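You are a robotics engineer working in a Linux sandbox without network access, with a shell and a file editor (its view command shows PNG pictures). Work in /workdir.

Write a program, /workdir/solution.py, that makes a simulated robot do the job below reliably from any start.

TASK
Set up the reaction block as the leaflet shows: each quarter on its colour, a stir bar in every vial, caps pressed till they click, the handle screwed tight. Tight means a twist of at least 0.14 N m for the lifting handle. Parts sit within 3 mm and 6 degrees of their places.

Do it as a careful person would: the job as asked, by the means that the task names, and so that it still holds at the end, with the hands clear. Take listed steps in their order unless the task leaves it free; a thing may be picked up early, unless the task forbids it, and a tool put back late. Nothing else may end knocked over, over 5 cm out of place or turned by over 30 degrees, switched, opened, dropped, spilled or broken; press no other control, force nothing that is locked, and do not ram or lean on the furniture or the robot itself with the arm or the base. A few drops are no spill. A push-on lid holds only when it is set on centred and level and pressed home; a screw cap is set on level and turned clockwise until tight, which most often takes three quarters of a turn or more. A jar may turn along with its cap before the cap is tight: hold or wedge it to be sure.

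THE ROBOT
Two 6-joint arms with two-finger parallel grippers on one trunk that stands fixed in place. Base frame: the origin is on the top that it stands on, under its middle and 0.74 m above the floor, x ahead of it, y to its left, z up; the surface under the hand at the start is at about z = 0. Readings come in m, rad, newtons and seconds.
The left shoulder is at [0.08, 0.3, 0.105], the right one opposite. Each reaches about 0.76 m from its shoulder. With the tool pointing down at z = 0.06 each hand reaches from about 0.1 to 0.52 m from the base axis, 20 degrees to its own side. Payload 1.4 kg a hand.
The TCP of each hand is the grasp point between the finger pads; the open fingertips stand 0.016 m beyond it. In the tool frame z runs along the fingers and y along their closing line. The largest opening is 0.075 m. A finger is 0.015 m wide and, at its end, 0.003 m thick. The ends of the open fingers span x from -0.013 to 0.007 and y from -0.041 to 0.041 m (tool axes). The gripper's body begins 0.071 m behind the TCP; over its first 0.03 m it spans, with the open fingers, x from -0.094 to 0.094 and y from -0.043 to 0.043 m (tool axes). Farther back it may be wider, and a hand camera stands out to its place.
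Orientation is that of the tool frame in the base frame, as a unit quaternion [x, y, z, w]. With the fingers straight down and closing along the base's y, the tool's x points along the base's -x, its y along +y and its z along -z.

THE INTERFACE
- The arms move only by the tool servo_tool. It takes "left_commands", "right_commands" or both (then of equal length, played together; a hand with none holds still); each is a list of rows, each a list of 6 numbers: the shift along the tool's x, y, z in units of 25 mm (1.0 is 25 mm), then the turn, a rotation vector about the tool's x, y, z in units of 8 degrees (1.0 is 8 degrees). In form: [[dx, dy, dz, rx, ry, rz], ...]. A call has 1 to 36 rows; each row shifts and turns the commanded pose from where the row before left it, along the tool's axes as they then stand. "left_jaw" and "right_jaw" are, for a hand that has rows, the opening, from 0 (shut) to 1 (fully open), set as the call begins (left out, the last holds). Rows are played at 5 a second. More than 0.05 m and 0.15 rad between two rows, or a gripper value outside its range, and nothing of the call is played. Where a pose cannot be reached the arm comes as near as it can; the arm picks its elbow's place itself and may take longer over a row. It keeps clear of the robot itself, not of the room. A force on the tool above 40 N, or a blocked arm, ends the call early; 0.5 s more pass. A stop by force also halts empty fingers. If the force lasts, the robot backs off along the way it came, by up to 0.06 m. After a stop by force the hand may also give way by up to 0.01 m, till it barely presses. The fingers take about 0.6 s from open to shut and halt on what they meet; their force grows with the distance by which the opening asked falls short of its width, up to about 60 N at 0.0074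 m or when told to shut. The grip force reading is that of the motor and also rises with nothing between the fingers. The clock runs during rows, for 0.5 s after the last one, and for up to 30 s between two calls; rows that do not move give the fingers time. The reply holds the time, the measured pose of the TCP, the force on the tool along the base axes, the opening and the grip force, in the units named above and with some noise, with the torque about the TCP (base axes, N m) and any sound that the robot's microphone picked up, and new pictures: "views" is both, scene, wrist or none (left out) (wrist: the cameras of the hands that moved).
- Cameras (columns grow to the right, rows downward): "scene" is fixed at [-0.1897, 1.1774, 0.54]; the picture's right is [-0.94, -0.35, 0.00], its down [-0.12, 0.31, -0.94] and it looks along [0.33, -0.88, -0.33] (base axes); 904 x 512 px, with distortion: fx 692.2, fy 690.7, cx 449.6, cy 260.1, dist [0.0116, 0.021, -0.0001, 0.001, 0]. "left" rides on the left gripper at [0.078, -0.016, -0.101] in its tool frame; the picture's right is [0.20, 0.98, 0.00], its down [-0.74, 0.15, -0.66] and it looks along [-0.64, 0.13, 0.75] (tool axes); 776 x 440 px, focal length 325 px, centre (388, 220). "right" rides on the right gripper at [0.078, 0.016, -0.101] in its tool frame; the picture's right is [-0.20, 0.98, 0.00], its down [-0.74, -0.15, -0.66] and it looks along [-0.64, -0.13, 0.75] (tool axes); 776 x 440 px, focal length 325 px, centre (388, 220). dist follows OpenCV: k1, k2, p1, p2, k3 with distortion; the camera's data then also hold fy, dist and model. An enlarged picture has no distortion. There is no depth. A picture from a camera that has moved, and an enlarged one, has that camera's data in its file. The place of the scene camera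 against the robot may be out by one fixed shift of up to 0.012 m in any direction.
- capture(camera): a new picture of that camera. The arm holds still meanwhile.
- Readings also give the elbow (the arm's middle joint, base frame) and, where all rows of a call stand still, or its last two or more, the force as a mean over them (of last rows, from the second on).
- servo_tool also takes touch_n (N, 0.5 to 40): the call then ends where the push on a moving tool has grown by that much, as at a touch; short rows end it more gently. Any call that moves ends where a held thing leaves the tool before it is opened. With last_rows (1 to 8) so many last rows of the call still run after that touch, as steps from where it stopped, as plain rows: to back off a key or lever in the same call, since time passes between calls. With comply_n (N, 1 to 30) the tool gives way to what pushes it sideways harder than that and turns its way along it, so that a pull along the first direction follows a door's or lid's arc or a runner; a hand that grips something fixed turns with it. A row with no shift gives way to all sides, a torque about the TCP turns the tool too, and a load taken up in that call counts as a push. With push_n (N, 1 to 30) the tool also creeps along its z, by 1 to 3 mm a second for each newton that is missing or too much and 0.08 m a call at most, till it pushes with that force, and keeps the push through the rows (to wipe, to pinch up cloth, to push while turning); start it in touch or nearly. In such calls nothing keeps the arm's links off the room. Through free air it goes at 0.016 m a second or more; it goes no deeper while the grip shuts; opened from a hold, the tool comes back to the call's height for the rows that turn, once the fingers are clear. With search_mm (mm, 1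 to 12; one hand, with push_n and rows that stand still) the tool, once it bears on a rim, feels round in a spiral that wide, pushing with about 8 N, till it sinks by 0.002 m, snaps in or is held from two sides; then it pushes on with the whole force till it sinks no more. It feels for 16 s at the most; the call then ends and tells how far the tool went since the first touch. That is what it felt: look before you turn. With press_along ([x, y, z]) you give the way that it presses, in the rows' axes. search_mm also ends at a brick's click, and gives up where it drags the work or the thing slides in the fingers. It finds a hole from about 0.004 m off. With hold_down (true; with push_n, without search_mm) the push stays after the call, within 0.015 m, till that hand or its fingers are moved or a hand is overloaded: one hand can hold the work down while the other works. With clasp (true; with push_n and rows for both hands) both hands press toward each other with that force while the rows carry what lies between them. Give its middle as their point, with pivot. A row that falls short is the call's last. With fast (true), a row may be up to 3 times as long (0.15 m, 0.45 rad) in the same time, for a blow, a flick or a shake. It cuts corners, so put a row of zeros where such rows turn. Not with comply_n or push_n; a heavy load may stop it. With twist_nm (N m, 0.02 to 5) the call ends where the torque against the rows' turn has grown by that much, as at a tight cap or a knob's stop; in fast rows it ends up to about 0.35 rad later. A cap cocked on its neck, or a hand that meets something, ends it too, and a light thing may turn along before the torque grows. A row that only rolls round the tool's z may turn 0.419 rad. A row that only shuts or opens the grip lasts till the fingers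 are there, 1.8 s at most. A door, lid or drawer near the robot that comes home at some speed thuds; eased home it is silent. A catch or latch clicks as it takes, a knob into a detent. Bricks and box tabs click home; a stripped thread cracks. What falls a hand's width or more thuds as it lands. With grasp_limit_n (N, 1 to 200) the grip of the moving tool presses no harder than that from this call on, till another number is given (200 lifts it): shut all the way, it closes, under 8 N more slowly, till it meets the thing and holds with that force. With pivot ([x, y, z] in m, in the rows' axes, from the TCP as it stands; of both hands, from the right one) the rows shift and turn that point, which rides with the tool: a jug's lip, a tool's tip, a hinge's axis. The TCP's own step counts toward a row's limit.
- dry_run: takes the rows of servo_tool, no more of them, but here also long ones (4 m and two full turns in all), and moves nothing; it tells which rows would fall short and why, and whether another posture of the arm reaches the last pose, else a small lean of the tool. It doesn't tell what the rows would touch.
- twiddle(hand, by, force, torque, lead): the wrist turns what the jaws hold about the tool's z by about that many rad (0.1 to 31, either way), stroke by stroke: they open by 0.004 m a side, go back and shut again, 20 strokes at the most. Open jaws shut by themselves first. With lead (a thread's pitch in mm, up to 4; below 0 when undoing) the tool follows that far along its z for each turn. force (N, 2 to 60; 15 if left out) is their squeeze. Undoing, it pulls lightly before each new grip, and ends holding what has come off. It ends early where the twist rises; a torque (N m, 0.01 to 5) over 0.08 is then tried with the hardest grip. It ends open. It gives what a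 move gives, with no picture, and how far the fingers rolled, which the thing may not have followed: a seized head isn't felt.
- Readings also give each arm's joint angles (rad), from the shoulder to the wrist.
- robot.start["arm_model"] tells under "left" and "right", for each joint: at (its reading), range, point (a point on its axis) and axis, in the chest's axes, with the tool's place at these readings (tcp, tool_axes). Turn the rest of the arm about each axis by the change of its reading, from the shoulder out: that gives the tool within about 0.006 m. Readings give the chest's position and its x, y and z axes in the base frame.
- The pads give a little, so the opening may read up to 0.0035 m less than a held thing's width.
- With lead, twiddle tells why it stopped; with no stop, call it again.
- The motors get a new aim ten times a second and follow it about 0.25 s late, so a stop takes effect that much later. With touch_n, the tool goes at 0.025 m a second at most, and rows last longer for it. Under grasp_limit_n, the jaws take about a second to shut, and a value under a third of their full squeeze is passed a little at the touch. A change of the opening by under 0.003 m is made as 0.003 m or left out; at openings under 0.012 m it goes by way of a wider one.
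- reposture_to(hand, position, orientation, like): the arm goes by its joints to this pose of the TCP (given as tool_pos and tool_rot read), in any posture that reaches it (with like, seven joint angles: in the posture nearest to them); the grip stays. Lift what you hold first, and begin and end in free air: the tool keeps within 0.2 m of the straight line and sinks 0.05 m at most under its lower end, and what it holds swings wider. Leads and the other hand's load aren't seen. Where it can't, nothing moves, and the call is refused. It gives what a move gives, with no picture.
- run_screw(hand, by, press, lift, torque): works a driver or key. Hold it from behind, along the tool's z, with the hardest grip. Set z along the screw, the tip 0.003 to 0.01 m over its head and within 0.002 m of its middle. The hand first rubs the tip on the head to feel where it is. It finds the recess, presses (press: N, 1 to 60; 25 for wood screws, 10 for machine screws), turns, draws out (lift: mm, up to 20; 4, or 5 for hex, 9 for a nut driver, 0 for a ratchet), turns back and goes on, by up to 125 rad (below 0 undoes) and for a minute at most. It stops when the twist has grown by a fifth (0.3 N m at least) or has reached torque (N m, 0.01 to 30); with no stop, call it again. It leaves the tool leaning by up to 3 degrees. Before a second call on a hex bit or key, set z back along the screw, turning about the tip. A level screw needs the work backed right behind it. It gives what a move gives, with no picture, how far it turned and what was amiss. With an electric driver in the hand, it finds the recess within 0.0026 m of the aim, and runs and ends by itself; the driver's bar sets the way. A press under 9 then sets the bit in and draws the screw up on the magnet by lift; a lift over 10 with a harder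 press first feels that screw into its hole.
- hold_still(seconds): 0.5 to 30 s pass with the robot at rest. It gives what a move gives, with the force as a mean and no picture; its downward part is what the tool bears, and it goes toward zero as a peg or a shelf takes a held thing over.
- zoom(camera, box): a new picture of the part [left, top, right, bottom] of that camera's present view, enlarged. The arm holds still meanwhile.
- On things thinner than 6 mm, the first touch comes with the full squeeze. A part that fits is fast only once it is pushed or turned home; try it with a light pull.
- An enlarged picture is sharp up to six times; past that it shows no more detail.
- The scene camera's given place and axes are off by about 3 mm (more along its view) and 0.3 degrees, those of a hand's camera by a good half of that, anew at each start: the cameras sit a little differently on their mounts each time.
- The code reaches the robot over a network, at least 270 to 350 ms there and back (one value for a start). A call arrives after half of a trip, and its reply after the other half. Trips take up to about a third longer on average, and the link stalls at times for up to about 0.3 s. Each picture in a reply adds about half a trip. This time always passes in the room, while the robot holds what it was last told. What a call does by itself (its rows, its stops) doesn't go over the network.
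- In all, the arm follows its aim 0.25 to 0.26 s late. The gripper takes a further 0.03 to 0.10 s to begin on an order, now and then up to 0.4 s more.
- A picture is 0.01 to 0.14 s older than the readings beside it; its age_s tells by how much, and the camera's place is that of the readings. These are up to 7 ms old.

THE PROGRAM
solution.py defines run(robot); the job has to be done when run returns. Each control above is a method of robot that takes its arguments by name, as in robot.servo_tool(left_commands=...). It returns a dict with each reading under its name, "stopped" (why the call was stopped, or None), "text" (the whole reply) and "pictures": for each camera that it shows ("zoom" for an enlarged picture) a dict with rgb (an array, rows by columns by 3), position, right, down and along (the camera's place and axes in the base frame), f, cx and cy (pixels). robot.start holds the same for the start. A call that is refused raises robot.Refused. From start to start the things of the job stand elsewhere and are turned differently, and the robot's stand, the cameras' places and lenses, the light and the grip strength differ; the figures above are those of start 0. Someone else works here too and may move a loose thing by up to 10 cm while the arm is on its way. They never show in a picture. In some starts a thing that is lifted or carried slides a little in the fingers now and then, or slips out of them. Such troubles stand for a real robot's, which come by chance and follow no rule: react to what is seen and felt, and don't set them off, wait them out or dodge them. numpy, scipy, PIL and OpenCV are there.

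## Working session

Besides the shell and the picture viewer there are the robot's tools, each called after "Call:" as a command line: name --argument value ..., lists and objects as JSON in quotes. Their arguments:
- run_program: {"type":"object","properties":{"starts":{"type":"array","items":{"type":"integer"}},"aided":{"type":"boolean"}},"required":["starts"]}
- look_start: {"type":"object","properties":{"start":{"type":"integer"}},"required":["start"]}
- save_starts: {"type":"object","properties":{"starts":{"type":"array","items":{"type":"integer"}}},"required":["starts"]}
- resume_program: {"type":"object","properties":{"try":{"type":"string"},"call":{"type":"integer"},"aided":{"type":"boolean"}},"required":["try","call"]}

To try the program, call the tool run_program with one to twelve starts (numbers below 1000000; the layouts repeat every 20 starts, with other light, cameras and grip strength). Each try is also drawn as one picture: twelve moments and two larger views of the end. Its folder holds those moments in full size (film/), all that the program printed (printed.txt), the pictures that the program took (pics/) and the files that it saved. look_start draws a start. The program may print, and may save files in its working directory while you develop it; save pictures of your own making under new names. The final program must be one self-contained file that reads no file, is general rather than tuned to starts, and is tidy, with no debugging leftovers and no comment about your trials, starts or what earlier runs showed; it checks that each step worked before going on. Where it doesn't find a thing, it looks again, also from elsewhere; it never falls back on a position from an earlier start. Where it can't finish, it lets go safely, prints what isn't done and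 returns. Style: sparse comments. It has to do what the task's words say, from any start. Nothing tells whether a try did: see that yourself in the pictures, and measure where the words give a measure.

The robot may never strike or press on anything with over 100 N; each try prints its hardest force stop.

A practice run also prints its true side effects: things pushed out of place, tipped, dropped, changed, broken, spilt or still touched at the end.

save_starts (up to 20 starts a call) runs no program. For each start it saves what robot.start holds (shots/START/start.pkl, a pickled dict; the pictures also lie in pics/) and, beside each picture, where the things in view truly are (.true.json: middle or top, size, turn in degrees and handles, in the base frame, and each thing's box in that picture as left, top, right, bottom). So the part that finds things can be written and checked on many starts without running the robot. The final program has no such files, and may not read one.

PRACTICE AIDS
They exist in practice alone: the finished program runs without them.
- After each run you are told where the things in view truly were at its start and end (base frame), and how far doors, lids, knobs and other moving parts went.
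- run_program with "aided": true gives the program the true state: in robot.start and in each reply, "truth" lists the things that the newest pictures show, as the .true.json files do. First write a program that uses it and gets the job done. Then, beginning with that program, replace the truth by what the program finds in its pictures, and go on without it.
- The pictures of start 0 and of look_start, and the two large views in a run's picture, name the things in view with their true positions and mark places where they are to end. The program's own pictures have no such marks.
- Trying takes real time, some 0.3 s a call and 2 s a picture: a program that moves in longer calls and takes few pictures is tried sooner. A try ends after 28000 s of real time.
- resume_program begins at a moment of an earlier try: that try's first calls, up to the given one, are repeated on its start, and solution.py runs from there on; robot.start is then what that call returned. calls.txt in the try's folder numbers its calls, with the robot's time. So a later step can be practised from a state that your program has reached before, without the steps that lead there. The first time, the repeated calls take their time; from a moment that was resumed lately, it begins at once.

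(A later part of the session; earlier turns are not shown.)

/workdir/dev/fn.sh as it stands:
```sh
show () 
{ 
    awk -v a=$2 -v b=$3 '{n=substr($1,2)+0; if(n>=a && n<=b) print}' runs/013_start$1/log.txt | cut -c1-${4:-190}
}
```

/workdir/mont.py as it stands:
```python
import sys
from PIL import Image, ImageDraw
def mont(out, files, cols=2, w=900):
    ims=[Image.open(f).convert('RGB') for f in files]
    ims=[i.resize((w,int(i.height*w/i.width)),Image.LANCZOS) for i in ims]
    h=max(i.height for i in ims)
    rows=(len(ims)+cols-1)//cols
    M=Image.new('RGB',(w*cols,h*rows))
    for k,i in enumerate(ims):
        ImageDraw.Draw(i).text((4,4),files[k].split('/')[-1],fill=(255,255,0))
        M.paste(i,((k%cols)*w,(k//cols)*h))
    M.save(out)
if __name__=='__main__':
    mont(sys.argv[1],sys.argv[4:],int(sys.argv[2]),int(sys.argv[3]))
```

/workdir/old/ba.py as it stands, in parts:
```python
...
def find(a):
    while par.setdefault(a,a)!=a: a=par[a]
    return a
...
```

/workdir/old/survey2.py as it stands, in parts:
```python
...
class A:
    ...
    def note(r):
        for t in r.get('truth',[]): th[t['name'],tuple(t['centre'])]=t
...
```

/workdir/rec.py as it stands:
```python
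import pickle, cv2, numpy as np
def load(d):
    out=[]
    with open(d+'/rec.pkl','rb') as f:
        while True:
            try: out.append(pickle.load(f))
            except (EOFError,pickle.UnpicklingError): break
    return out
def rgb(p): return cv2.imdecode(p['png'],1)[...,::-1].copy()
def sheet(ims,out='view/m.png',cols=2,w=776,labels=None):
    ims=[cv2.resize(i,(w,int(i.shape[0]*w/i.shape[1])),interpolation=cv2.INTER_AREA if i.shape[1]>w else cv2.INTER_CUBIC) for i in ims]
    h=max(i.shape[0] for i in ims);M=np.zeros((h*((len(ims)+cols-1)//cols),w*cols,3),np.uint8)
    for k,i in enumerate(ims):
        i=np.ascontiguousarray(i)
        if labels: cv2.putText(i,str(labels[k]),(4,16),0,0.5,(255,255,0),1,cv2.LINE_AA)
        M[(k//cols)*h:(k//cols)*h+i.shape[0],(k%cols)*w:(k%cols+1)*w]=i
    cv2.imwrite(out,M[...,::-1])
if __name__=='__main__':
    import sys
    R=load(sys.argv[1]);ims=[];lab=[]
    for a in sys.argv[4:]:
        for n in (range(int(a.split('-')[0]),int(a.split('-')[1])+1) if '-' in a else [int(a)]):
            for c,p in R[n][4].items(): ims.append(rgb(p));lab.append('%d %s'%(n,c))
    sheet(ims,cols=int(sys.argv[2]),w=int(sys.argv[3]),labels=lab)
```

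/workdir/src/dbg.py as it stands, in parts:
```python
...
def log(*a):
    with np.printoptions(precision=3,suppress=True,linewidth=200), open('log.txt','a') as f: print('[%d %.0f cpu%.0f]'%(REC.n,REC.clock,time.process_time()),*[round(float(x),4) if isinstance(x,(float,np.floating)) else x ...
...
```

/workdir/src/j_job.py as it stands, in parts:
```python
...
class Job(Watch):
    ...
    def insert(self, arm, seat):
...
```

```bash
cd /workdir && cat > dev/kind.py <<'E'
import sys,re
run,kind,pat=sys.argv[1:4]
for s in sys.argv[4:]:
    cur=None
    for l in open('runs/%s_start%s/log.txt'%(run,s)):
        w=l.split()
        if len(w)<4: continue
        if w[3]=='PLAN': cur=w[4]
        if cur==kind and re.match(pat,' '.join(w[3:])): print(s,w[0][1:],re.sub(r'-?\d+\.\d+',lambda m:'%.2f'%float(m.group()) if abs(float(m.group()))<1 else '%.1f'%float(m.group()),re.sub(r'np.float64','',' '.join(w[3:]))))
E
python3 dev/kind.py 013 Bar 'PLAN|held|bar|TROU|HEARD|gap' 0 8 | cut -c1-130
```

```text
0 396 PLAN Bar label 1.5 left [ 193.1 -136.2 20.0] tilt 15.0 [276.5 49.0 146.2]
0 407 gap 0.02 0.02
0 411 held 0.73 8 [-0.92 0.00 -1.4 -1.6 -0.38 2.3] TR [-0.90 -0.80 0.20] tilt 17/13
0 415 held 0.79 16 [ 1.1 -0.00 0.07 -1.7 0.36 2.3] TR [ 0.10 -0.30 1.4] tilt 3/0
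0 416 held 0.78 16 [-0.03 0.01 0.01 0.03 0.07 -0.05] TR [ 0.10 -0.30 1.4] tilt 3/0
0 422 bar over [-0.40 -0.06 -0.68]
0 426 bar 0.46 ([0.27, 0.05, 0.08], 0)
0 426 PLAN Bar label 1.4 right [ 193.3 -277.5 18.1] tilt 22.5 [224.1 47.4 146.6]
0 434 gap 0.02 0.02
0 437 held 0.84 16 [-1.9 -0.00 0.76 0.78 -0.75 -1.1] TR [-0.60 -1.2 3.8] tilt 7/6
0 442 held 0.82 16 [ 0.24 0.00 -0.42 -0.52 -0.02 0.70] TR [ 0.30 -0.80 4. ] tilt 1/0
0 444 held 0.84 16 [-0.17 -0. 0.30 0.22 0.03 -0.30] TR [-0.10 0.10 4.4] tilt 1/0
0 450 bar over [ 0.13 -0.34 -1.4]
0 455 bar 0.56 ([0.21, 0.05, 0.08], 0)
0 455 PLAN Bar label 1.3 right [ 192.5 -346.3 19.3] tilt 22.5 [277.8 -3.5 146.3]
0 464 gap 0.02 0.02
0 470 held 0.84 16 [-2.3 -0.00 2.0 0.79 -0.87 -1.1] TR [0.10 0.40 1.9] tilt 0/0
0 474 held 0.84 16 [ 0.04 0.00 -0.04 -0.39 -0.25 0.60] TR [0.10 0. 1.7] tilt 1/1
0 480 bar over [-0.28 -0.34 0.33]
0 484 bar 0.57 ([0.27, -0.00, 0.08], 0)
0 484 PLAN Bar label 1.1 right [ 193.8 -205.6 17.4] tilt 30.0 [225.0 -4.5 146.6 ]
0 492 gap 0.02 0.02
0 495 held 0.56 26 [ 1.4 9.2 13.5 12.7 -216.7 -5.9] TR [ -1.3 -12.2 14. ] tilt 4/15
0 499 held 0.46 32 [ 9.6 3.0 10.9 1.0 198.0 0.18] TR [ 9.6 -6.4 29.1] tilt 12/12
0 503 held 0.64 33 [ 18.3 3.1 -9.7 2.4 224.8 -10.0] TR [22.3 2.1 29.4] tilt 1/13
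0 505 held 0.52 31 [17.7 1.3 -4.2 -7.9 17.4 16.7] TR [30.3 6.7 41. ] tilt 12/2
0 509 held 0.48 32 [ -5.9 -2.6 -28.3 -10.4 142.7 42.3] TR [37.3 19.6 16.7] tilt 13/9
0 515 bar over [ 4.9 7.3 12.9]
0 519 bar 0.10 ([0.27, -0.00, 0.08], 0)
8 372 PLAN Bar label 1.4 left [ 275.3 -116.2 21.6] tilt 30.0 [368.9 128.6 148.4]
8 382 gap 0.02 0.02
8 386 held 0.56 16 [ 0.87 -0.00 2.1 0.36 0.46 -0.74] TR [-2.2 -0.10 6.8] tilt 17/12
8 389 held 0.59 20 [ -6.2 -0.05 9.8 28.9 204.6 -34.5] TR [ 0.80 0. 18.8] tilt 4/11
8 393 held 0.60 22 [-0.54 0.05 0.77 1.5 -0.69 -2.5 ] TR [ 1.1 -4.2 18.6] tilt 13/1
8 397 bar over [-0.05 0.22 -0.43]
8 401 bar 0.45 ([0.37, 0.15, 0.08], 0)
8 401 PLAN Bar label 1.2 left [278.3 -46.6 20.6 ] tilt 30.0 [318.2 128.9 148.9]
8 412 gap 0.02 0.02
8 415 held 0.41 21 [ 4.7 -2.6 2.6 -0.68 0.82 1.4] TR [1. 3.4 8.2] tilt 8/8
8 418 held 0.51 15 [-12.1 -0.74 4.6 0.74 -3.5 -1.5 ] TR [-8.7 11.9 6.9] tilt 1/0
8 422 held 0.50 19 [-0.65 0.50 1.0 -0.24 -0.58 -0.79] TR [-9.5 11.5 6.9] tilt 1/1
8 426 held 0.52 18 [-0.14 -0.42 0.19 0.64 -0.18 -0.05] TR [-9.6 12.4 7.9] tilt 1/1
8 432 bar over [-0.37 0.62 -2.6]
8 433 HEARD thud
8 436 bar 0.06 ([0.37, 0.15, 0.08], 0)
8 436 PLAN Bar label 2.0 right [ 272.4 -184.8 21.6] tilt 45.0 [371.4 77.7 148.4]
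8 445 gap 0.02 0.02
8 448 held 0.84 32 [15.2 2.5 0.27 20.6 8.0 -6.0] TR [ 5.1 8.9 10.7] tilt 6/6
8 451 held 0.56 33 [ 0.58 1.7 -1.4 -1.1 1.4 3.7] TR [ 1.3 11.1 10.4] tilt 1/1
8 453 held 0.58 33 [-0.54 1.1 -0.64 0.44 0.37 1.1] TR [ 3. 10.5 9.6] tilt 1/1
8 457 held 0.49 31 [ 7.0 1.9 -2.6 -17.9 209.9 32.8] TR [ 3.7 18. 12.7] tilt 2/12
8 461 held 0.58 13 [ -9.4 1.3 -18.0 -4.5 527.0 0.09] TR [ 3.6 25.6 -1.6] tilt 13/30
8 467 bar over [-0.77 0.44 -1.1]
8 471 bar 0.05 ([0.36, 0.13, 0.11], 90)
8 471 PLAN Bar label 1.1 right [ 270.9 -253.8 19.1] tilt 30.0 [318.0 76.0 148.9]
8 481 gap 0.02 0.02
8 484 held 0.66 27 [ 3.9 18.3 4.2 -14.2 -209.8 9.5] TR [ 14.4 -11.7 7.9] tilt 1/12
8 489 held 0.51 32 [-0.44 -2.5 12.0 1.7 -9.2 12.2] TR [11.1 -9.3 17.7] tilt 13/1
8 493 held 0.50 32 [ 7.3 -2.1 2.2 -9.9 2.3 -0.67 ] TR [13.6 -3.6 22. ] tilt 12/1
8 497 held 0.54 33 [ 0.26 -0.41 14.7 6.4 -24.8 -3.1] TR [ 9.1 -7.2 36.3] tilt 10/3
8 501 held 0.66 33 [ 15.0 2.5 -11.5 -2.5 519.9 -7.9] TR [24.7 4.5 29.5] tilt 12/28
8 507 bar over [-1.2 0.98 0.90 ]
8 508 HEARD thud
8 511 bar 0.06 ([0.36, 0.13, 0.11], 90)
```

```bash
cd /workdir && python3 mont.py view/m.png 3 600 runs/013_start0/shot/{0411,0437,0495}_register.jpg runs/013_start8/shot/{0386,0389,0415,0448,0484,0489}_register.jpg; for s in 0 1 3 4 6 7 8 9; do grep -h " bar " runs/013_start$s/log.txt | grep -v over | awk '{printf "%s:%s ",$5,$8}'; echo; done
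```

```text
0.463:0.084], 0.5584:0.084], 0.5714:0.084], 0.0978:0.084], 
0.4812:0.084], 0.5913:0.084], 
0.4048:0.084], 0.3174:0.084], 0.6536:0.084], 
0.4142:0.084], 0.0371:0.11], 0.5828:0.084], 
0.388:0.084], 0.5398:0.084], 0.6:0.084], 0.0446:0.084], 
0.3985:0.084], 0.478:0.084], 0.5176:0.084], 0.6254:0.084], 
0.4543:0.084], 0.0587:0.084], 0.0494:0.11], 0.0584:0.11], 
0.415:0.084], 0.4491:0.084], 0.4886:0.084], 
```

View /workdir/view/m.png

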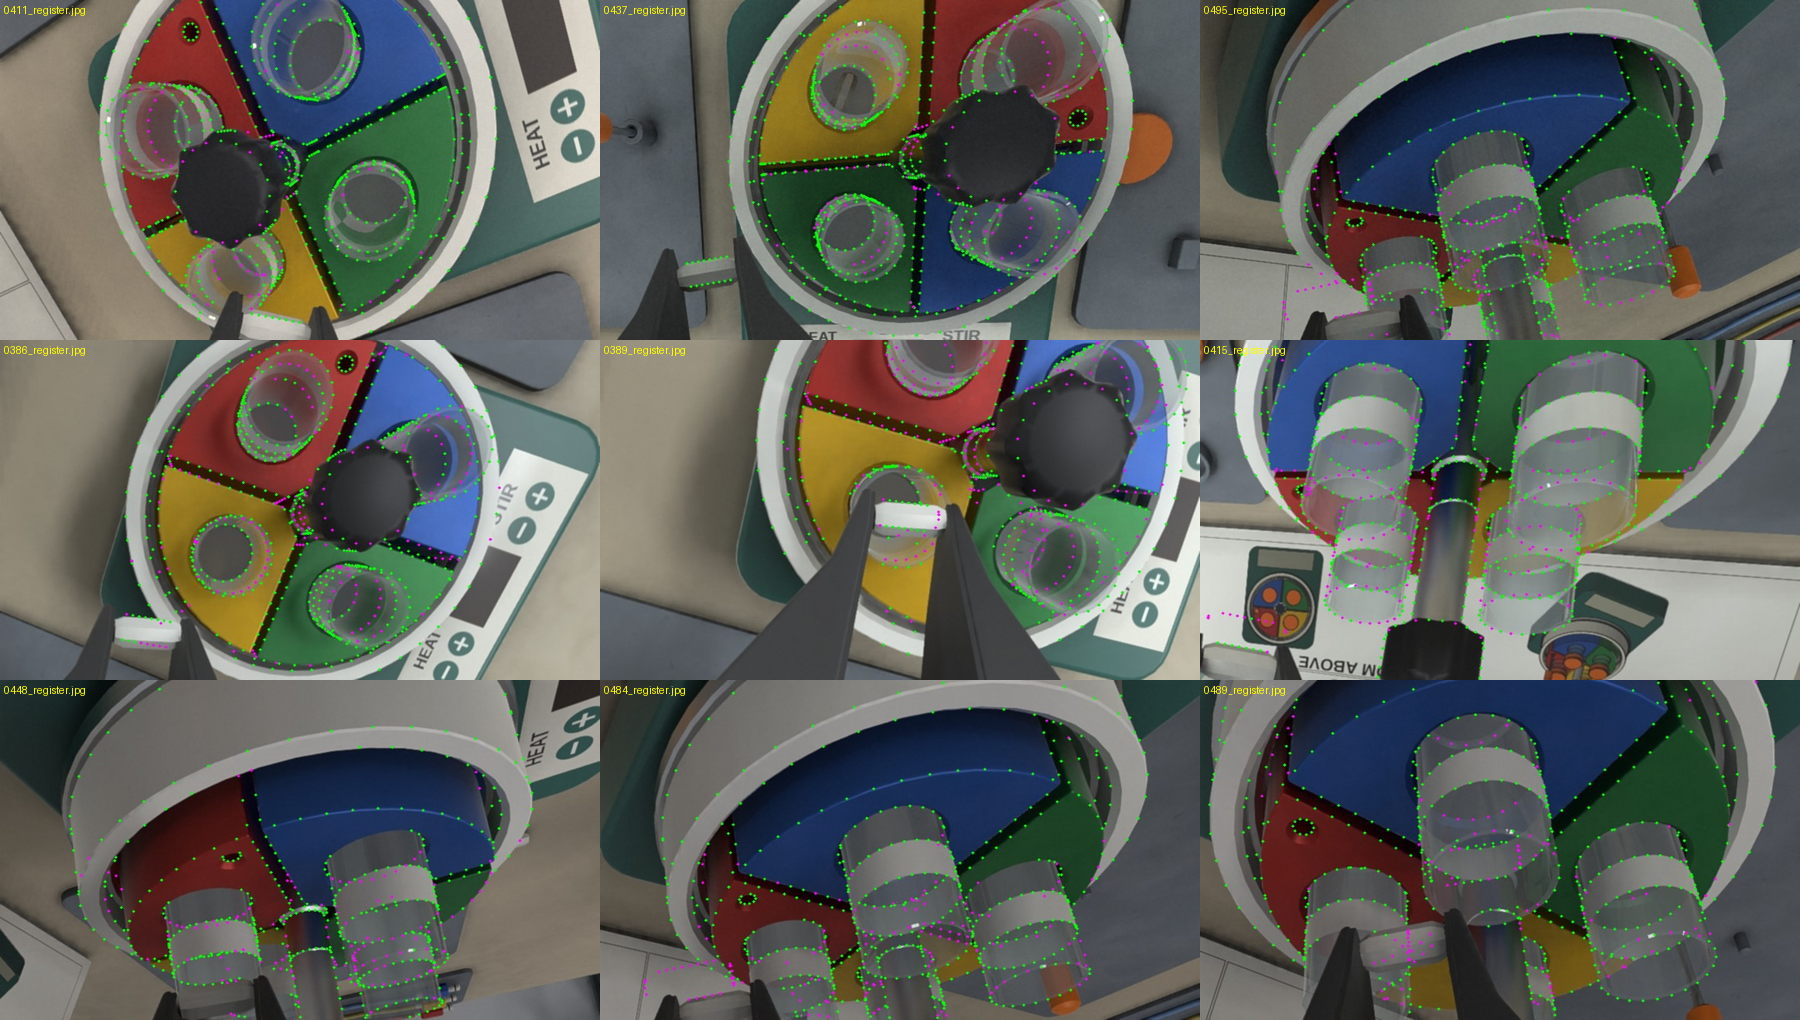

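```bash
cd /workdir && . dev/fn.sh; show 4 316 340 150; python3 mont.py view/m.png 3 600 runs/013_start4/shot/{0333,0337,0339}_register.jpg runs/013_start8/shot/{0305,0330,0333}_register.jpg
```

```text
[316 716 cpu36] align 0.8603 254 cam [-0.135 -0.371  0.131  1.623  2.025  0.323]
[316 716 cpu36] verify [-0.738 -0.859 -1.246] [ 1.948 13.435] 0.5061 86 None
[316 716 cpu40] PLAN Vial label 2.7772 right [ 489.616 -316.384   32.175] tilt 30.0  [376.131  51.412  76.75 ]
[319 729 cpu41] inspect Vial (np.float64(0.5707040888980993), 121) [-2.869 -1.222  2.212 -0.271 12.053  0.015] TR [-6.1 -6.4  2.6] tilt 0/1
[321 731 cpu41] inspect Vial (np.float64(0.5973748846012369), 118) [ 0.015  0.093  0.42  -0.567  3.506 -0.13 ] TR [-6.2 -6.5  2.2] tilt 0/1
[326 738 cpu41] at grasp [-1.58  -0.676  0.337] [-0.404  0.124  0.725] [0.2  0.2  2.8  0.   0.07 0.01]
[327 740 cpu41] gap 0.0265 0.0272
[333 751 cpu42] align 0.7714 190 cam [-0.376  0.579  0.024 -1.754 -1.504  0.411]
[333 751 cpu42] held 0.5951 31 [-1.027  0.791  3.01   1.067 -7.316 -0.47 ] TR [-1.5 -1.9  2.8] tilt 0/0
[333 751 cpu42] line up 0 [ 2.778  1.19  -1.7  ] [0.12  0.63  0.135]
[337 755 cpu42] align 0.7667 199 cam [-0.162  0.551 -0.05   0.769  0.13   1.173]
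[337 755 cpu42] SLID? [0.596 0.732 0.591 0.517 0.682 0.451 0.694 0.568 0.429 0.258]
[337 755 cpu42] held 0.7322 42 [  0.955  -0.114  13.879 -10.327 -17.955   1.912] TR [-5.8 -4.8 16. ] tilt 1/1
[337 755 cpu42] line up 1 [  3.644   4.805 -13.925] [-1.158 -0.013 -0.154]
[339 758 cpu43] align 0.7891 175 cam [ 0.394  0.435  0.122  1.001 -0.275  0.143]
[339 758 cpu43] SLID? [0.53  0.565 0.56  0.609 0.52  0.582 0.496 0.465 0.328 0.369]
[339 758 cpu43] held 0.6087 61 [ 10.412   0.622 -10.755  -4.299  62.569   2.375] TR [ 2.6  3.4 11.4] tilt 1/4
[339 758 cpu43] line up 2 [-9.089 -9.054  5.793] [ 1.969 -2.49  -0.098]
```

View /workdir/view/m.png

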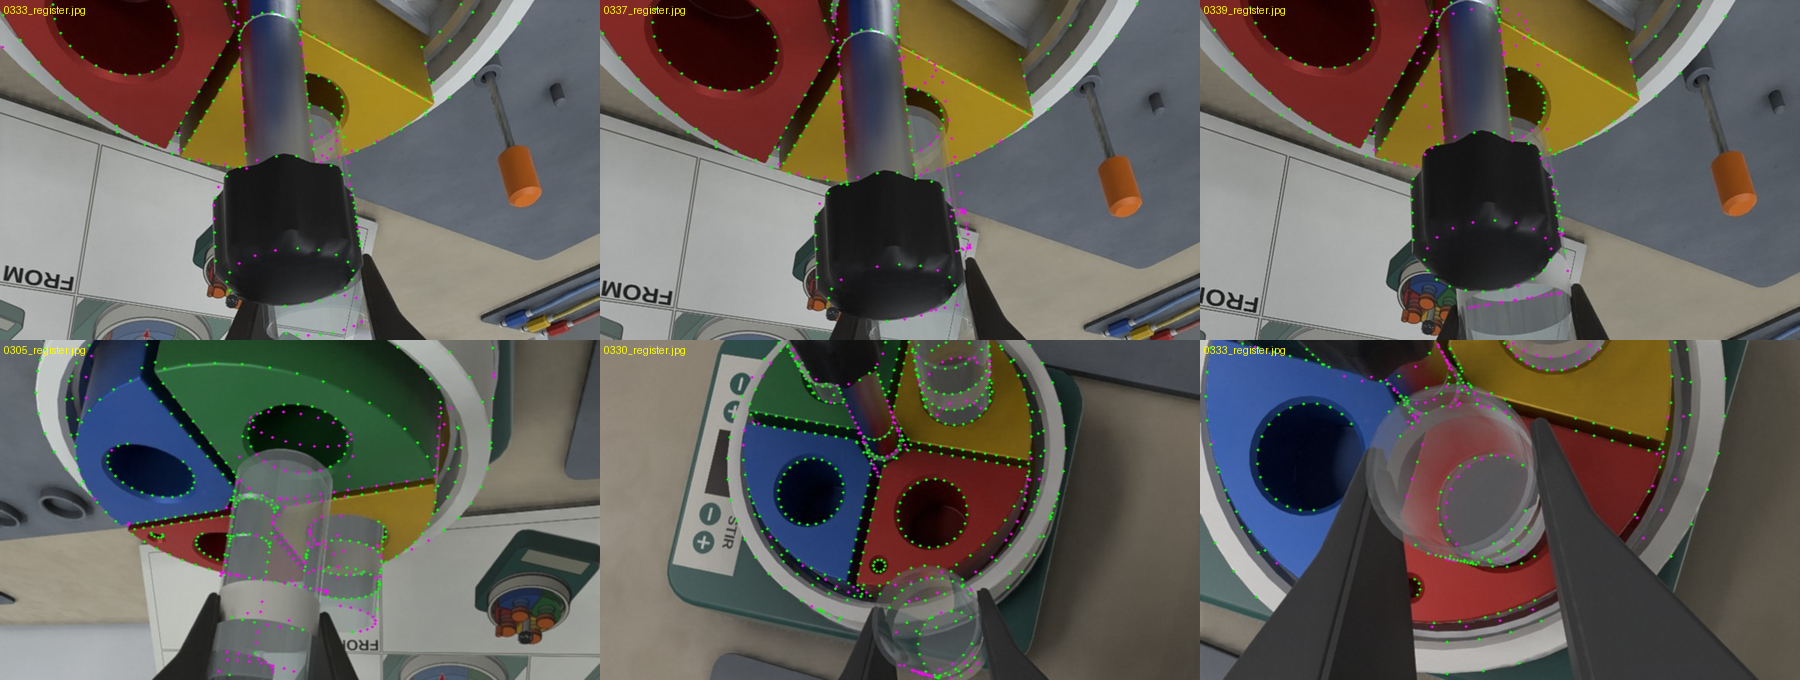

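```bash
cd /workdir && python3 dev/kind.py 013 Cap 'PLAN|TROU|HEARD|gap|STOPP|verify|at gr' 0 4 6 7 8 | cut -c1-140 | grep -v "fell short"
```

```text
0 519 PLAN Cap orange 1.00 left [ 232.6 -168.1 11.4] tilt 22.5 [224.1 47.4 130.3]
0 528 at grasp [ 0.89 -0.65 0.53] [ 0.94 -0.53 -0.31] [ 2.4 -4.7 0. 0.03 0.04 -0.02]
0 529 gap 0.03 0.03
0 546 HEARD snap
0 550 verify [-0.63 -0.08 -0.23] [ 0.16 -179.7] 0.86 46 ([0.24, -0.10, 0.01], 0)
0 550 PLAN Cap orange 2.2 right [ 307.0 -258.5 8.1 ] tilt 22.5 [276.6 49.3 129.9 ]
0 561 at grasp [-1.4 0.06 -2.1] [4.0 0.86 2.5] [ 0.90 0.40 -2.6 -0.02 0. -0.03]
0 563 TROUBLE the grip failed
0 563 PLAN Cap orange 2.7 right [248.0 -97.4 10.0] tilt 22.5 [276.6 49.3 129.9 ]
0 572 at grasp [ 1.3 -1.7 0.69] [ 1.3 -1.7 0.69] [ 1.3 -1.3 2.4 -0.01 0.05 0.07]
0 573 gap 0.03 0.03
0 593 HEARD snap
0 597 verify [-0.66 0.00 1.2] [0.47 0.19] 0.71 18 ([0.27, 0.05, 0.14], 0)
0 599 verify [ 0.76 0.00 -0.80] [1.2 0.17] 0.93 45 ([0.27, 0.05, 0.14], 0)
0 599 PLAN Cap orange 2.0 right [ 305.2 -257.6 10.7] tilt 15.0 [277.4 -3.3 130.0]
0 608 at grasp [ 0.78 -0.41 2.0] [ 0.34 -0.39 1.7] [-0.50 -1.1 1.4 -0.01 0.02 0.06]
0 609 gap 0.03 0.03
0 627 HEARD snap
0 631 verify [-0.97 0.49 -0.37] [ 0.48 -20.2] 0.92 45 ([0.27, 0.05, 0.14], 0)
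0 631 PLAN Cap orange 2.1 right [ 142.4 -248.9 11.3] tilt 15.0 [225.1 -4.5 130.3]
0 640 at grasp [ 8.9 5.4 52.0] [ 8.9 5.4 52.0] [ 1. 1.5 1.4 0.02 0.02 -0.05]
0 642 TROUBLE the grip failed
0 642 PLAN Cap orange 3.4 right [ 142.8 -246.2 11.0] tilt 22.5 [225.1 -4.5 130.3]
0 645 PLAN Cap orange 3.5 right [ 142.3 -246.8 9.8] tilt 15.0 [225.1 -4.5 130.3]
0 646 PLAN Cap orange 3.5 right [ 142.3 -246.8 9.8] tilt 15.0 [225.1 -4.5 130.3]
0 647 PLAN Cap orange 3.5 right [ 142.3 -246.8 9.8] tilt 15.0 [225.1 -4.5 130.3]
0 648 PLAN Cap orange 3.5 right [ 142.3 -246.8 9.8] tilt 15.0 [225.1 -4.5 130.3]
0 649 PLAN Cap orange 3.5 right [ 142.3 -246.8 9.8] tilt 15.0 [225.1 -4.5 130.3]
0 650 PLAN Cap orange 3.5 right [ 142.3 -246.8 9.8] tilt 15.0 [225.1 -4.5 130.3]
4 631 PLAN Cap orange 2.7 left [ 355.6 -104.7 7.0] tilt 22.5 [377.2 51.6 130.6]
4 641 at grasp [-1.2 -0.10 2.6] [-1.2 -0.10 2.6] [-0.20 0.10 3. 0.04 0.17 0.04]
4 642 gap 0.03 0.03
4 660 TROUBLE a part did not go in 0.01
4 675 verify [-1.1 -0.60 0.67] [ 0.84 30.2] 0.91 37 ([0.38, 0.04, 0.14], 0)
4 676 STOPPED stopped in row 27 (left hand): the arm was blocked (forearm on something outside); the commanded pose is now the measured one
4 676 PLAN Cap orange inf left [ 382.3 -429.7 3.0] tilt 37.5 [377.3 51.3 130.6]
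4 676 PLAN Cap orange 2.8 right [ 351.9 -266.3 7.2 ] tilt 22.5 [376.4 -2.8 130.6]
4 686 at grasp [-2.7 -3.8 0.49] [-2.3 -2.5 0.52 ] [-0.90 -0.20 -0.10 0.02 0.11 -0.06]
4 687 gap 0.03 0.03
4 707 HEARD snap
4 711 verify [-1.3 1.1 -0.51] [ 2.0 -30.3] 0.91 42 ([0.38, -0.01, 0.14], 0)
4 711 PLAN Cap orange 0.94 right [ 420.7 -233.7 7.1] tilt 22.5 [325.0 -2.3 131.2]
4 720 at grasp [-1.4 -0.05 -0.11] [-0.90 0.21 -0.66] [-5.6 -2. -0.50 -0.01 0. 0.09]
4 721 gap 0.03 0.03
4 744 HEARD snap
4 748 verify [-0.46 0.03 -0.19 ] [ 0.38 179.9] 0.94 48 ([0.33, -0.01, 0.14], 0)
6 559 PLAN Cap orange 2.6 left [360.5 -76.7 6.2] tilt 15.0 [366.8 100.4 128.5]
6 569 at grasp [0.20 0.48 1.2] [-0.67 -0.51 1.2] [-4.3 7.9 -1.2 0.04 -0.05 0.04]
6 570 gap 0.03 0.03
6 592 HEARD snap
6 596 verify [ 0.36 -0.32 0.42] [ 2.8 40.0] 0.83 43 ([0.36, 0.11, 0.14], 0)
6 596 PLAN Cap orange 2.0 left [ 392.6 -158.2 5.6] tilt 30.0 [315.8 101.2 129.1]
6 604 at grasp [-0.63 0.55 1.7] [-1.1 0.73 0.29] [ 2.3 -4.8 2.1 0.06 0.07 0.03]
6 605 gap 0.03 0.03
6 622 HEARD snap
6 626 verify [-0.93 -0.02 -0.42] [ 0.18 -179.6] 0.83 42 ([0.36, 0.11, 0.14], 0)
6 626 PLAN Cap orange 2.6 right [ 318.9 -375.0 1.3] tilt 22.5 [368.9 48.3 128.3]
6 633 at grasp [ 0.65 -0.73 0.49] [ 0.65 -0.73 0.49] [ 0.20 -1.7 3.5 0.07 0.09 0.06]
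6 634 gap 0.03 0.03
6 651 TROUBLE a part did not go in 0.01
6 673 verify [-0.17 0.16 1.0] [ 0.87 -29.9] 0.91 42 ([0.36, 0.11, 0.14], 0)
6 674 STOPPED stopped in row 30 (right hand): the arm was blocked (forearm on something outside); the commanded pose is now the measured one
6 674 PLAN Cap orange inf left [369.3 49.6 135.4] tilt 37.5 [369.2 49.3 128.3]
6 674 PLAN Cap orange 1.0 right [ 445.9 -241.5 5.1] tilt 22.5 [315.3 48.9 128.9]
6 682 at grasp [-3.5 -0.17 0.84] [-3.9 0.06 0.69 ] [-8.8 -2.6 1.7 0.10 -0.09 0.07]
6 683 gap 0.03 0.03
6 708 HEARD snap
6 712 verify [-0.63 0.06 -0.32] [ 0.03 179.9] 0.90 46 ([0.36, 0.11, 0.14], 0)
7 513 PLAN Cap orange 3.1 left [377.3 -30.8 6.3] tilt 15.0 [373.9 129.4 128.6 ]
7 523 at grasp [ 0.70 -0.30 1.7] [ 0.35 -0.72 1.9] [ 2.3 -4.7 0.20 0.08 -0.03 0.07]
7 524 gap 0.03 0.03
7 539 HEARD snap
7 543 verify [-0.07 -0.19 0.73] [ 3.9 59.9] 0.94 44 ([0.36, 0.14, 0.14], 0)
7 543 PLAN Cap orange 3.0 right [ 332.5 -291.3 6.4] tilt 7.5 relay [196. -64. 0.]
7 550 at grasp [ 0.31 0.60 -0.53] [ 0.31 0.60 -0.53] [-2.2 -1.9 2.8 0.12 0.03 0.08]
7 551 gap 0.03 0.03
7 560 PLAN Cap orange 0.93 left [195.3 -64.0 5.9] tilt 22.5 [320.6 138.8 128.9]
7 566 TROUBLE a part was not where it had been
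7 566 PLAN Cap orange 0.95 left [ 103.4 -103.2 5.9] tilt 22.5 [320.6 138.8 128.9]
7 573 at grasp [0.64 0.04 0.49] [0.64 0.04 0.49] [ 0. 1.1 1.6 0.05 -0.02 0.06]
7 574 gap 0.03 0.03
7 594 HEARD snap
7 598 verify [-0.26 -0.04 0.01] [ 0.19 180.0] 0.86 48 ([0.36, 0.14, 0.14], 0)
7 598 PLAN Cap orange 2.5 right [ 479.3 -180.3 5.5] tilt 37.5 [363.9 77.5 128.6]
7 607 at grasp [-0.81 0.76 0.76] [ 0.19 -1.1 0.95 ] [ 2.7 2.2 1.1 -0.02 0.11 -0.03]
7 608 gap 0.03 0.03
7 626 HEARD snap
7 630 verify [-0.73 0.50 -0.17] [ 0.27 150.0] 0.91 40 ([0.35, 0.09, 0.14], 0)
7 630 PLAN Cap orange 1.4 right [ 266.0 -322.1 0.76] tilt 30.0 [312.2 86.7 128.9 ]
7 637 at grasp [ 1.6 -0.88 3.9] [ 1.6 -0.61 3.9] [-1.9 -1.6 6.7 0.21 0.11 0.10 ]
7 639 TROUBLE the grip failed
7 639 PLAN Cap orange 2.1 right [ 263.9 -322.5 4.2] tilt 37.5 [312.2 86.7 128.9 ]
7 647 at grasp [ 1.6 -0.82 1.7] [ 2.2 -0.82 1.2] [ 2. -3.2 1.6 0. 0.02 0.07]
7 648 gap 0.03 0.03
7 673 verify [-1.2 0.25 0.94 ] [ 0.55 180.0] 0.93 40 ([0.35, 0.09, 0.14], 0)
7 674 STOPPED stopped in row 22 (right hand): the arm was blocked (forearm on something outside); the commanded pose is now the measured one
7 674 PLAN Cap orange inf left [313.3 87.6 135.8] tilt 37.5 [312.2 87.2 128.9 ]
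8 511 PLAN Cap orange 2.4 left [368.5 -29.5 12.6] tilt 15.0 [368.9 129.5 132.1 ]
8 519 at grasp [ 0.17 -0.03 1.1] [ 0.17 -0.03 1.1] [-1.4 -0.50 2.6 0.07 0.04 0.02]
8 520 gap 0.03 0.03
8 542 verify [ 0.34 -1.3 0.95] [ 1.4 40.1] 0.91 45 ([0.37, 0.14, 0.14], 0)
8 543 PLAN Cap orange inf left [ 446.5 -335.0 4.7] tilt 37.5 [369.0 129.6 132.1]
8 543 PLAN Cap orange 3.0 right [ 375.3 -309.6 7.8] tilt 22.5 [371.0 77.7 132.1]
8 554 at grasp [-0.55 2.8 0.29] [-0.94 2.7 -0.11 ] [-0.30 0.50 1.7 -0.01 0.03 -0.04]
8 555 gap 0.03 0.03
8 582 verify [-1.0 1.3 1.2 ] [ 0.69 -29.6] 0.93 41 ([0.37, 0.14, 0.14], 0)
8 583 STOPPED stopped in row 30 (right hand): the arm was blocked (forearm on something outside); the commanded pose is now the measured one
8 583 PLAN Cap orange inf left [ 446.5 -335.0 4.7] tilt 37.5 [370.9 77.0 132.1]
8 583 PLAN Cap orange 1.2 left [371.1 78.6 139.3] tilt 22.5 [317.7 128.6 132.6]
8 594 at grasp [ 0.39 -0.16 0.77] [ 0.39 -0.16 0.77] [-0.30 0.30 2. 0.07 0.03 0.02]
8 595 gap 0.03 0.03
8 614 HEARD snap
8 618 verify [-0.55 -0.06 -0.32] [ 0.50 180.0] 0.87 48 ([0.37, 0.14, 0.14], 0)
8 618 PLAN Cap orange 1.3 right [ 365.0 -199.9 9.4] tilt 30.0 [318.1 75.9 132.6]
8 629 at grasp [ 0.12 0.28 -2.5] [ 0.20 -0.08 -1.6 ] [ 1.3 1.7 -1.1 0.02 0.02 0. ]
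8 630 gap 0.03 0.03
8 650 HEARD snap
8 654 verify [-1.0 0.12 -0.49] [ 0.15 -180.0] 0.91 42 ([0.32, 0.09, 0.14], 0)
```

```bash
cd /workdir && cat > dev/calls.py <<'E'
import sys;sys.path.insert(0,'/workdir')
import rec,numpy as np
R=rec.load(sys.argv[1]);a,b=map(int,sys.argv[2:4])
for r in R[a:b+1]:
    k,y=r[2],r[3];h='left' if 'left_commands' in k else 'right' if 'right_commands' in k else k.get('camera')
    if r[1]!='servo_tool': print(r[0],r[1],k);continue
    if 'refused' in y: print(r[0],y,np.round(k[h+'_commands'],1)[:20].tolist());continue
    t=y['text'];note=t[:t.find('clock')] if 'clock' in t else t[:200]
    print(r[0],h,len(k[h+'_commands']),{a:b for a,b in k.items() if 'commands' not in a},y[h+'_tool_pos'],y[h+'_joint angles'],y[h+'_force'],note.replace('\n',' ')[:230])
E
python3 dev/calls.py runs/013_start0 632 646; python3 dev/calls.py runs/013_start6 220 225;  python3 dev/calls.py runs/013_start9 654 661;python3 dev/calls.py runs/013_start4 428 430
```

```text
632 right 12 {'right_jaw': 0.6106666666666666} [0.1596, -0.222, 0.0963] [0.356, -0.494, 0.0, 2.314, 1.292, 1.508, 0.698] [0.9, 0.3, -0.6] 
633 zoom {'camera': 'right', 'box': [191, 35, 414, 162]}
634 right 5 {'right_jaw': 0.6106666666666666} [0.143, -0.2427, 0.0753] [0.304, -0.578, 0.0, 2.431, 1.262, 1.527, 0.543] [0.5, 1.5, 1.6] 
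635 zoom {'camera': 'right', 'box': [243, 44, 474, 175]}
636 right 5 {} [0.1429, -0.2427, 0.0752] [0.304, -0.578, 0.0, 2.431, 1.262, 1.527, 0.543] [1.4, 1.5, 2.1] 
637 right 5 {} [0.1429, -0.2428, 0.0752] [0.304, -0.578, 0.0, 2.431, 1.262, 1.527, 0.543] [0.7, 2.0, 1.7] 
638 right 5 {} [0.1428, -0.2428, 0.0751] [0.304, -0.578, 0.0, 2.433, 1.262, 1.527, 0.543] [1.1, 1.2, 0.9] 
639 right 5 {} [0.1428, -0.2428, 0.0751] [0.304, -0.578, 0.0, 2.433, 1.262, 1.527, 0.543] [1.0, 1.7, 1.2] 
640 right 9 {} [0.1428, -0.2428, 0.075] [0.302, -0.578, 0.0, 2.433, 1.262, 1.527, 0.543] [1.0, 1.5, 1.4] 
641 right 1 {'right_jaw': 0.6106666666666666} [0.1427, -0.2429, 0.075] [0.302, -0.578, 0.0, 2.433, 1.262, 1.527, 0.543] [2.1, 1.4, 0.8] 
642 right 3 {} [0.1462, -0.246, 0.1156] [0.269, -0.604, 0.0, 2.278, 1.403, 1.525, 0.522] [-1.8, 1.5, 0.4] 
643 right 1 {'right_jaw': 0.6106666666666666} [0.1461, -0.2462, 0.1155] [0.269, -0.604, 0.0, 2.278, 1.403, 1.527, 0.522] [-0.3, 1.1, 1.2] 
644 zoom {'camera': 'right', 'box': [252, 11, 464, 132]}
645 right 5 {'right_jaw': 0.6106666666666666} [0.1401, -0.2485, 0.096] [0.215, -0.541, 0.0, 2.346, 1.374, 1.503, 0.522] [0.4, -0.8, 2.4] 
646 right 5 {'right_jaw': 0.6106666666666666} [0.14, -0.2486, 0.0959] [0.213, -0.541, 0.0, 2.346, 1.374, 1.503, 0.522] [-0.1, 1.7, 1.4] 
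220 left 9 {} [0.3028, 0.0481, 0.121] [0.7, 0.052, 0.0, 1.819, 0.826, 1.37, 0.07] [-1.6, 1.8, 13.7] 
221 left 9 {} [0.3039, 0.0483, 0.1214] [0.7, 0.063, 0.0, 1.805, 0.838, 1.375, 0.075] [-2.8, 2.1, 16.3] 
222 left 2 {} [0.3044, 0.049, 0.1211] [0.698, 0.052, 0.0, 1.82, 0.822, 1.375, 0.075] [-1.8, -1.0, 14.3] 
223 left 4 {} [0.3037, 0.0535, 0.1218] [0.696, 0.084, 0.0, 1.772, 0.892, 1.389, 0.068] [-4.8, 0.2, -2.8] 
224 left 17 {} [0.1982, -0.0679, 0.0449] [1.187, 0.281, 0.0, 1.841, 0.611, 1.623, 0.429] [-1.6, 5.3, 4.1] 
225 left 4 {} [0.1901, -0.0738, 0.0466] [1.201, 0.279, 0.0, 1.84, 0.599, 1.595, 0.429] [0.6, 2.4, -3.1] 
654 left 4 {} [0.0988, 0.124, 0.0569] [1.368, -0.382, 0.0, 2.389, 0.908, 1.585, -0.007] [-0.5, -0.7, 1.4] 
655 left 4 {} [0.0988, 0.124, 0.0569] [1.368, -0.382, 0.0, 2.389, 0.908, 1.585, -0.007] [-0.3, -0.2, 1.3] 
656 left 8 {} [0.0988, 0.1241, 0.0568] [1.368, -0.382, 0.0, 2.389, 0.908, 1.585, -0.007] [-0.9, 0.6, 2.2] 
657 left 1 {'left_jaw': 0.6106666666666666} [0.0988, 0.1241, 0.0568] [1.368, -0.382, 0.0, 2.389, 0.908, 1.585, -0.007] [-1.0, 0.0, 1.1] 
658 {'refused': 'row 1 steps farther than a row can; nothing moved'} [[2.0, -0.2, -0.6, -0.0, 1.5, -0.0], [-1.4, 0.1, -0.8, 0.1, -0.7, 0.0], [-0.0, 0.0, -0.0, 0.1, -0.0, -0.0]]
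659 {'refused': 'row 1 steps farther than a row can; nothing moved'} [[-0.7, 0.1, -2.1, -0.4, -0.1, 0.0], [-0.6, 0.4, -0.7, 0.0, -0.0, -0.0], [-0.6, 0.5, -0.9, 0.0, -0.0, -0.0], [-0.3, 0.1, -1.2, -0.2, -0.9, 0.0], [-0.2, 0.0, -1.0, -0.2, -0.9, 0.0], [0.5, -0.2, 0.0, -0.1, 0.1, 0.8], [0.2, -0.1, -0.0, -0.0, 0.1, 0.9], [0.1, -0.1, -0.1, -0.0, 0.1, 0.9], [0.1, -0.1, -0.1, -0.0, 0.1, 0.9], [0.1, -0.1, -0.1, -0.0, 0.1, 0.9], [0.0, -0.1, -0.1, -0.0, 0.1, 0.9], [0.0, -0.1, -0.1, -0.1, 0.1, 0.9], [-0.0, -0.1, -0.1, -0.1, 0.1, 0.9], [-0.0, -0.0, -0.1, -0.1, 0.1, 0.9], [-0.0, -0.0, -0.1, -0.1, 0.1, 0.9], [-0.1, -0.0, -0.1, -0.1, 0.1, 0.9], [-0.1, 0.0, -0.1, -0.1, 0.1, 0.9], [-0.1, 0.0, -0.1, -0.1, 0.1, 0.9], [-0.1, 0.1, -0.1, -0.1, 0.1, 0.9], [-0.1, 0.1, -0.1, -0.1, 0.1, 0.9]]
660 {'refused': 'row 1 steps farther than a row can; nothing moved'} [[-0.7, 0.1, -2.1, -0.4, -0.1, 0.0], [-0.6, 0.4, -0.7, 0.0, -0.0, -0.0], [-0.6, 0.5, -0.9, 0.0, -0.0, -0.0], [-0.3, 0.1, -1.2, -0.2, -0.9, 0.0], [-0.2, 0.0, -1.0, -0.2, -0.9, 0.0], [0.5, -0.2, 0.0, -0.1, 0.1, 0.8], [0.2, -0.1, -0.0, -0.0, 0.1, 0.9], [0.1, -0.1, -0.1, -0.0, 0.1, 0.9], [0.1, -0.1, -0.1, -0.0, 0.1, 0.9], [0.1, -0.1, -0.1, -0.0, 0.1, 0.9], [0.0, -0.1, -0.1, -0.0, 0.1, 0.9], [0.0, -0.1, -0.1, -0.1, 0.1, 0.9], [-0.0, -0.1, -0.1, -0.1, 0.1, 0.9], [-0.0, -0.0, -0.1, -0.1, 0.1, 0.9], [-0.0, -0.0, -0.1, -0.1, 0.1, 0.9], [-0.1, -0.0, -0.1, -0.1, 0.1, 0.9], [-0.1, 0.0, -0.1, -0.1, 0.1, 0.9], [-0.1, 0.0, -0.1, -0.1, 0.1, 0.9], [-0.1, 0.1, -0.1, -0.1, 0.1, 0.9], [-0.1, 0.1, -0.1, -0.1, 0.1, 0.9]]
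661 left 6 {'left_jaw': 0.6106666666666666} [0.0898, 0.1306, 0.0949] [1.482, -0.562, 0.0, 2.344, 1.03, 1.763, 0.41] [1.1, -1.3, 2.3] 
428 left 1 {'grasp_limit_n': 25, 'left_jaw': 0.0} [0.1168, -0.0434, 0.0637] [1.121, 0.393, 0.0, 1.707, 1.119, 1.21, 1.286] [-2.3, 0.6, 1.0] 
429 left 5 {} [0.1178, -0.0445, 0.1004] [1.121, 0.368, 0.0, 1.593, 1.258, 1.211, 1.286] [-0.3, -0.6, -2.3] 
430 {'refused': 'row 15 steps farther than a row can; nothing moved'} [[-0.4, 0.0, -0.4, 0.2, -0.1, -0.2], [-0.7, 0.0, -0.9, 0.5, -0.1, -0.3], [-0.9, 0.0, -1.2, 0.6, -0.2, -0.4], [-0.9, 0.0, -1.2, 0.6, -0.3, -0.4], [-0.9, -0.1, -1.1, 0.6, -0.4, -0.5], [-0.9, -0.2, -0.7, 0.4, -0.5, -0.7], [-0.9, -0.2, -0.7, 0.4, -0.5, -0.7], [-0.9, -0.2, -0.7, 0.4, -0.5, -0.7], [-0.9, -0.3, -0.7, 0.4, -0.5, -0.7], [-0.9, -0.3, -0.6, 0.4, -0.5, -0.7], [-0.9, -0.3, -0.6, 0.4, -0.5, -0.7], [-0.9, -0.4, -0.6, 0.4, -0.5, -0.7], [-0.9, -0.4, -0.6, 0.4, -0.4, -0.7], [-0.6, -0.3, -0.2, 0.2, -0.3, -0.5], [1.1, 0.4, 1.4, -1.0, 0.6, 0.2], [0.7, 0.2, 1.1, -0.8, 0.4, 0.1], [0.6, 0.2, 1.2, -0.8, 0.4, 0.0], [0.2, 0.0, 0.5, -0.4, 0.2, 0.0], [0.1, 0.0, 0.2, -0.2, 0.1, -0.0], [0.0, 0.0, 0.1, -0.1, 0.0, -0.0]]
```

```bash
cd /workdir && python3 dev/kind.py 013 Cap 'PLAN|HEARD|press|sink' 4 6 7 8 | cut -c1-150 | awk '/PLAN/{if(buf!="" && !ok)print buf; buf=$0; ok=0; next} /HEARD/{ok=1} {buf=buf"\n"$0} END{if(!ok)print buf}' | grep -v inf | head -70
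```

```text
4 631 PLAN Cap orange 2.7 left [ 355.6 -104.7 7.0] tilt 22.5 [377.2 51.6 130.6]
4 657 sink 0 [ 1.3 -0.55 8.3] [ 5.1 -1.2 5.6 0.12 0.05 0.04]
4 658 sink 0 [-0.21 1.4 8.8] [ 5.2 -1.5 4.2 0.04 0.04 0.01]
4 667 sink 0 [-0.35 0.63 1.4] [ 5.8 -1.2 3.8 0.01 0.12 -0.04]
4 668 press 4 [-1.6 2.7 -0.82 ] [ 1.1 0.40 -0.04] [-2.7 1.4 1.6 0. 0.04 0. ] 0.03
4 669 press 7 [-1.7 2.5 -2.4] [ 1.0 0.45 -0.04] [1.2 0. 7.2 0.16 0.18 0.03] 0.03
4 670 press 10 [-1.5 0.58 -4.1] [0.23 0.16 0.01] [ 4.2 0. 12.1 0.22 0.22 -0.04] 0.03
4 671 press 13 [-1.1 0.31 -5.4] [-0.32 0.02 0.15] [ 0.80 0.50 15.1 0.24 0.25 0. ] 0.03
6 626 PLAN Cap orange 2.6 right [ 318.9 -375.0 1.3] tilt 22.5 [368.9 48.3 128.3]
6 648 sink 0 [-0.39 0.99 8.1] [ 2.3 0.80 3.2 -0.02 -0.04 -0.04]
6 649 sink 0 [ 0.11 -0.54 7.4] [ 2.4 1. 3.2 0.05 0.03 -0.02]
6 666 sink 0 [ 0.30 -0.79 -1.5] [ 5.8 3. 2.6 -0.01 0.05 0. ]
6 667 press 4 [ 0.31 -1.5 -3.0 ] [-0.53 -0.17 -0.16 ] [ 2.4 2.2 5.9 -0.07 0.03 -0.04] 0.03
6 668 press 7 [ 0.88 -1.9 -4.0] [-0.76 -0.44 -0.09] [ 2.6 1.1 9.4 -0.11 -0.01 -0.01] 0.03
6 669 press 10 [ 0.75 -2.4 -6.0 ] [-0.61 -0.36 0.01] [ 1.8 -0.30 12. -0.16 -0.08 0.03] 0.03
7 543 PLAN Cap orange 3.0 right [ 332.5 -291.3 6.4] tilt 7.5 relay [196. -64. 0.]
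7 560 PLAN Cap orange 0.93 left [195.3 -64.0 5.9] tilt 22.5 [320.6 138.8 128.9]
7 630 PLAN Cap orange 1.4 right [ 266.0 -322.1 0.76] tilt 30.0 [312.2 86.7 128.9 ]
7 639 PLAN Cap orange 2.1 right [ 263.9 -322.5 4.2] tilt 37.5 [312.2 86.7 128.9 ]
7 664 sink 0 [1.7 2.2 0.66] [-1.1 -1.2 2.8 -0.07 0.12 -0.02]
7 665 press 4 [ 1.3 2.2 -0.37] [ 0.33 -0.34 -0.06] [-0.20 -0.60 3.9 -0.02 -0.02 0.04] 0.03
7 666 press 7 [ 0.29 2.1 -1.3 ] [ 0.35 -0.10 0.09] [-0.80 -0.90 6.6 -0.01 -0.04 -0.01] 0.03
7 667 press 10 [-0.27 1.1 -2.5] [0.10 0.04 0.09] [ 1.9 3.4 10.8 -0.03 0.02 0.04] 0.03
7 668 press 13 [-1.4 -0.14 -3.7] [-0.04 0.23 0.15 ] [ 0.20 1.9 12.8 -0.03 0. 0.02] 0.03
7 669 press 16 [-2.0 -1.4 -5.2] [-0.23 0.28 0.22 ] [-1.2 -2.4 13.1 0.08 0.01 0.02] 0.03
8 511 PLAN Cap orange 2.4 left [368.5 -29.5 12.6] tilt 15.0 [368.9 129.5 132.1 ]
8 532 sink 0 [ 0.04 -0.63 0.99] [ 4.1 -0.80 2.5 0.05 0.09 0. ]
8 533 press 4 [-0.83 0.57 -0.08] [ 0.15 0.17 -0.23] [-1.9 -0.20 2.6 -0.06 0.01 -0.05] 0.03
8 534 press 7 [-1.2 2.3 -1.4 ] [0.71 0.33 0.01 ] [-1.5 0.40 5.9 -0.01 0.02 -0.01] 0.03
8 535 press 10 [-0.11 1.8 -1.9] [0.52 0.18 0.17] [ 0.90 -0.70 11.9 0.08 0.04 0.05] 0.03
8 536 press 13 [-0.29 1.6 -2.4] [ 0.46 -0.03 0.12] [ 0.80 0.30 14.7 0.11 0.10 -0.01] 0.03
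8 537 press 16 [-0.81 1.2 -3.3] [ 0.17 -0.01 0.21] [-0.10 -0.50 17.1 0.12 0.08 -0.02] 0.03
8 538 press 20 [-1.1 0.45 -4.1] [0.17 0.02 0.19] [-2.3 0.80 20.2 0.07 0.03 -0.01] 0.03
8 543 PLAN Cap orange 3.0 right [ 375.3 -309.6 7.8] tilt 22.5 [371.0 77.7 132.1]
8 576 sink 0 [-1.1 1.1 -1.9] [ 5.9 2.8 4. -0.08 0.02 0.04]
8 577 press 4 [-0.58 -0.40 -4.8] [-0.50 0.15 -0.05] [-7.4 -5.1 -2.3 0.05 0.01 -0.05] 0.03
8 578 press 7 [-0.56 0.00 -5.5] [-0.27 -0.18 0.14 ] [-2.5 -2.8 3.9 0.03 0.03 0.03] 0.03
```

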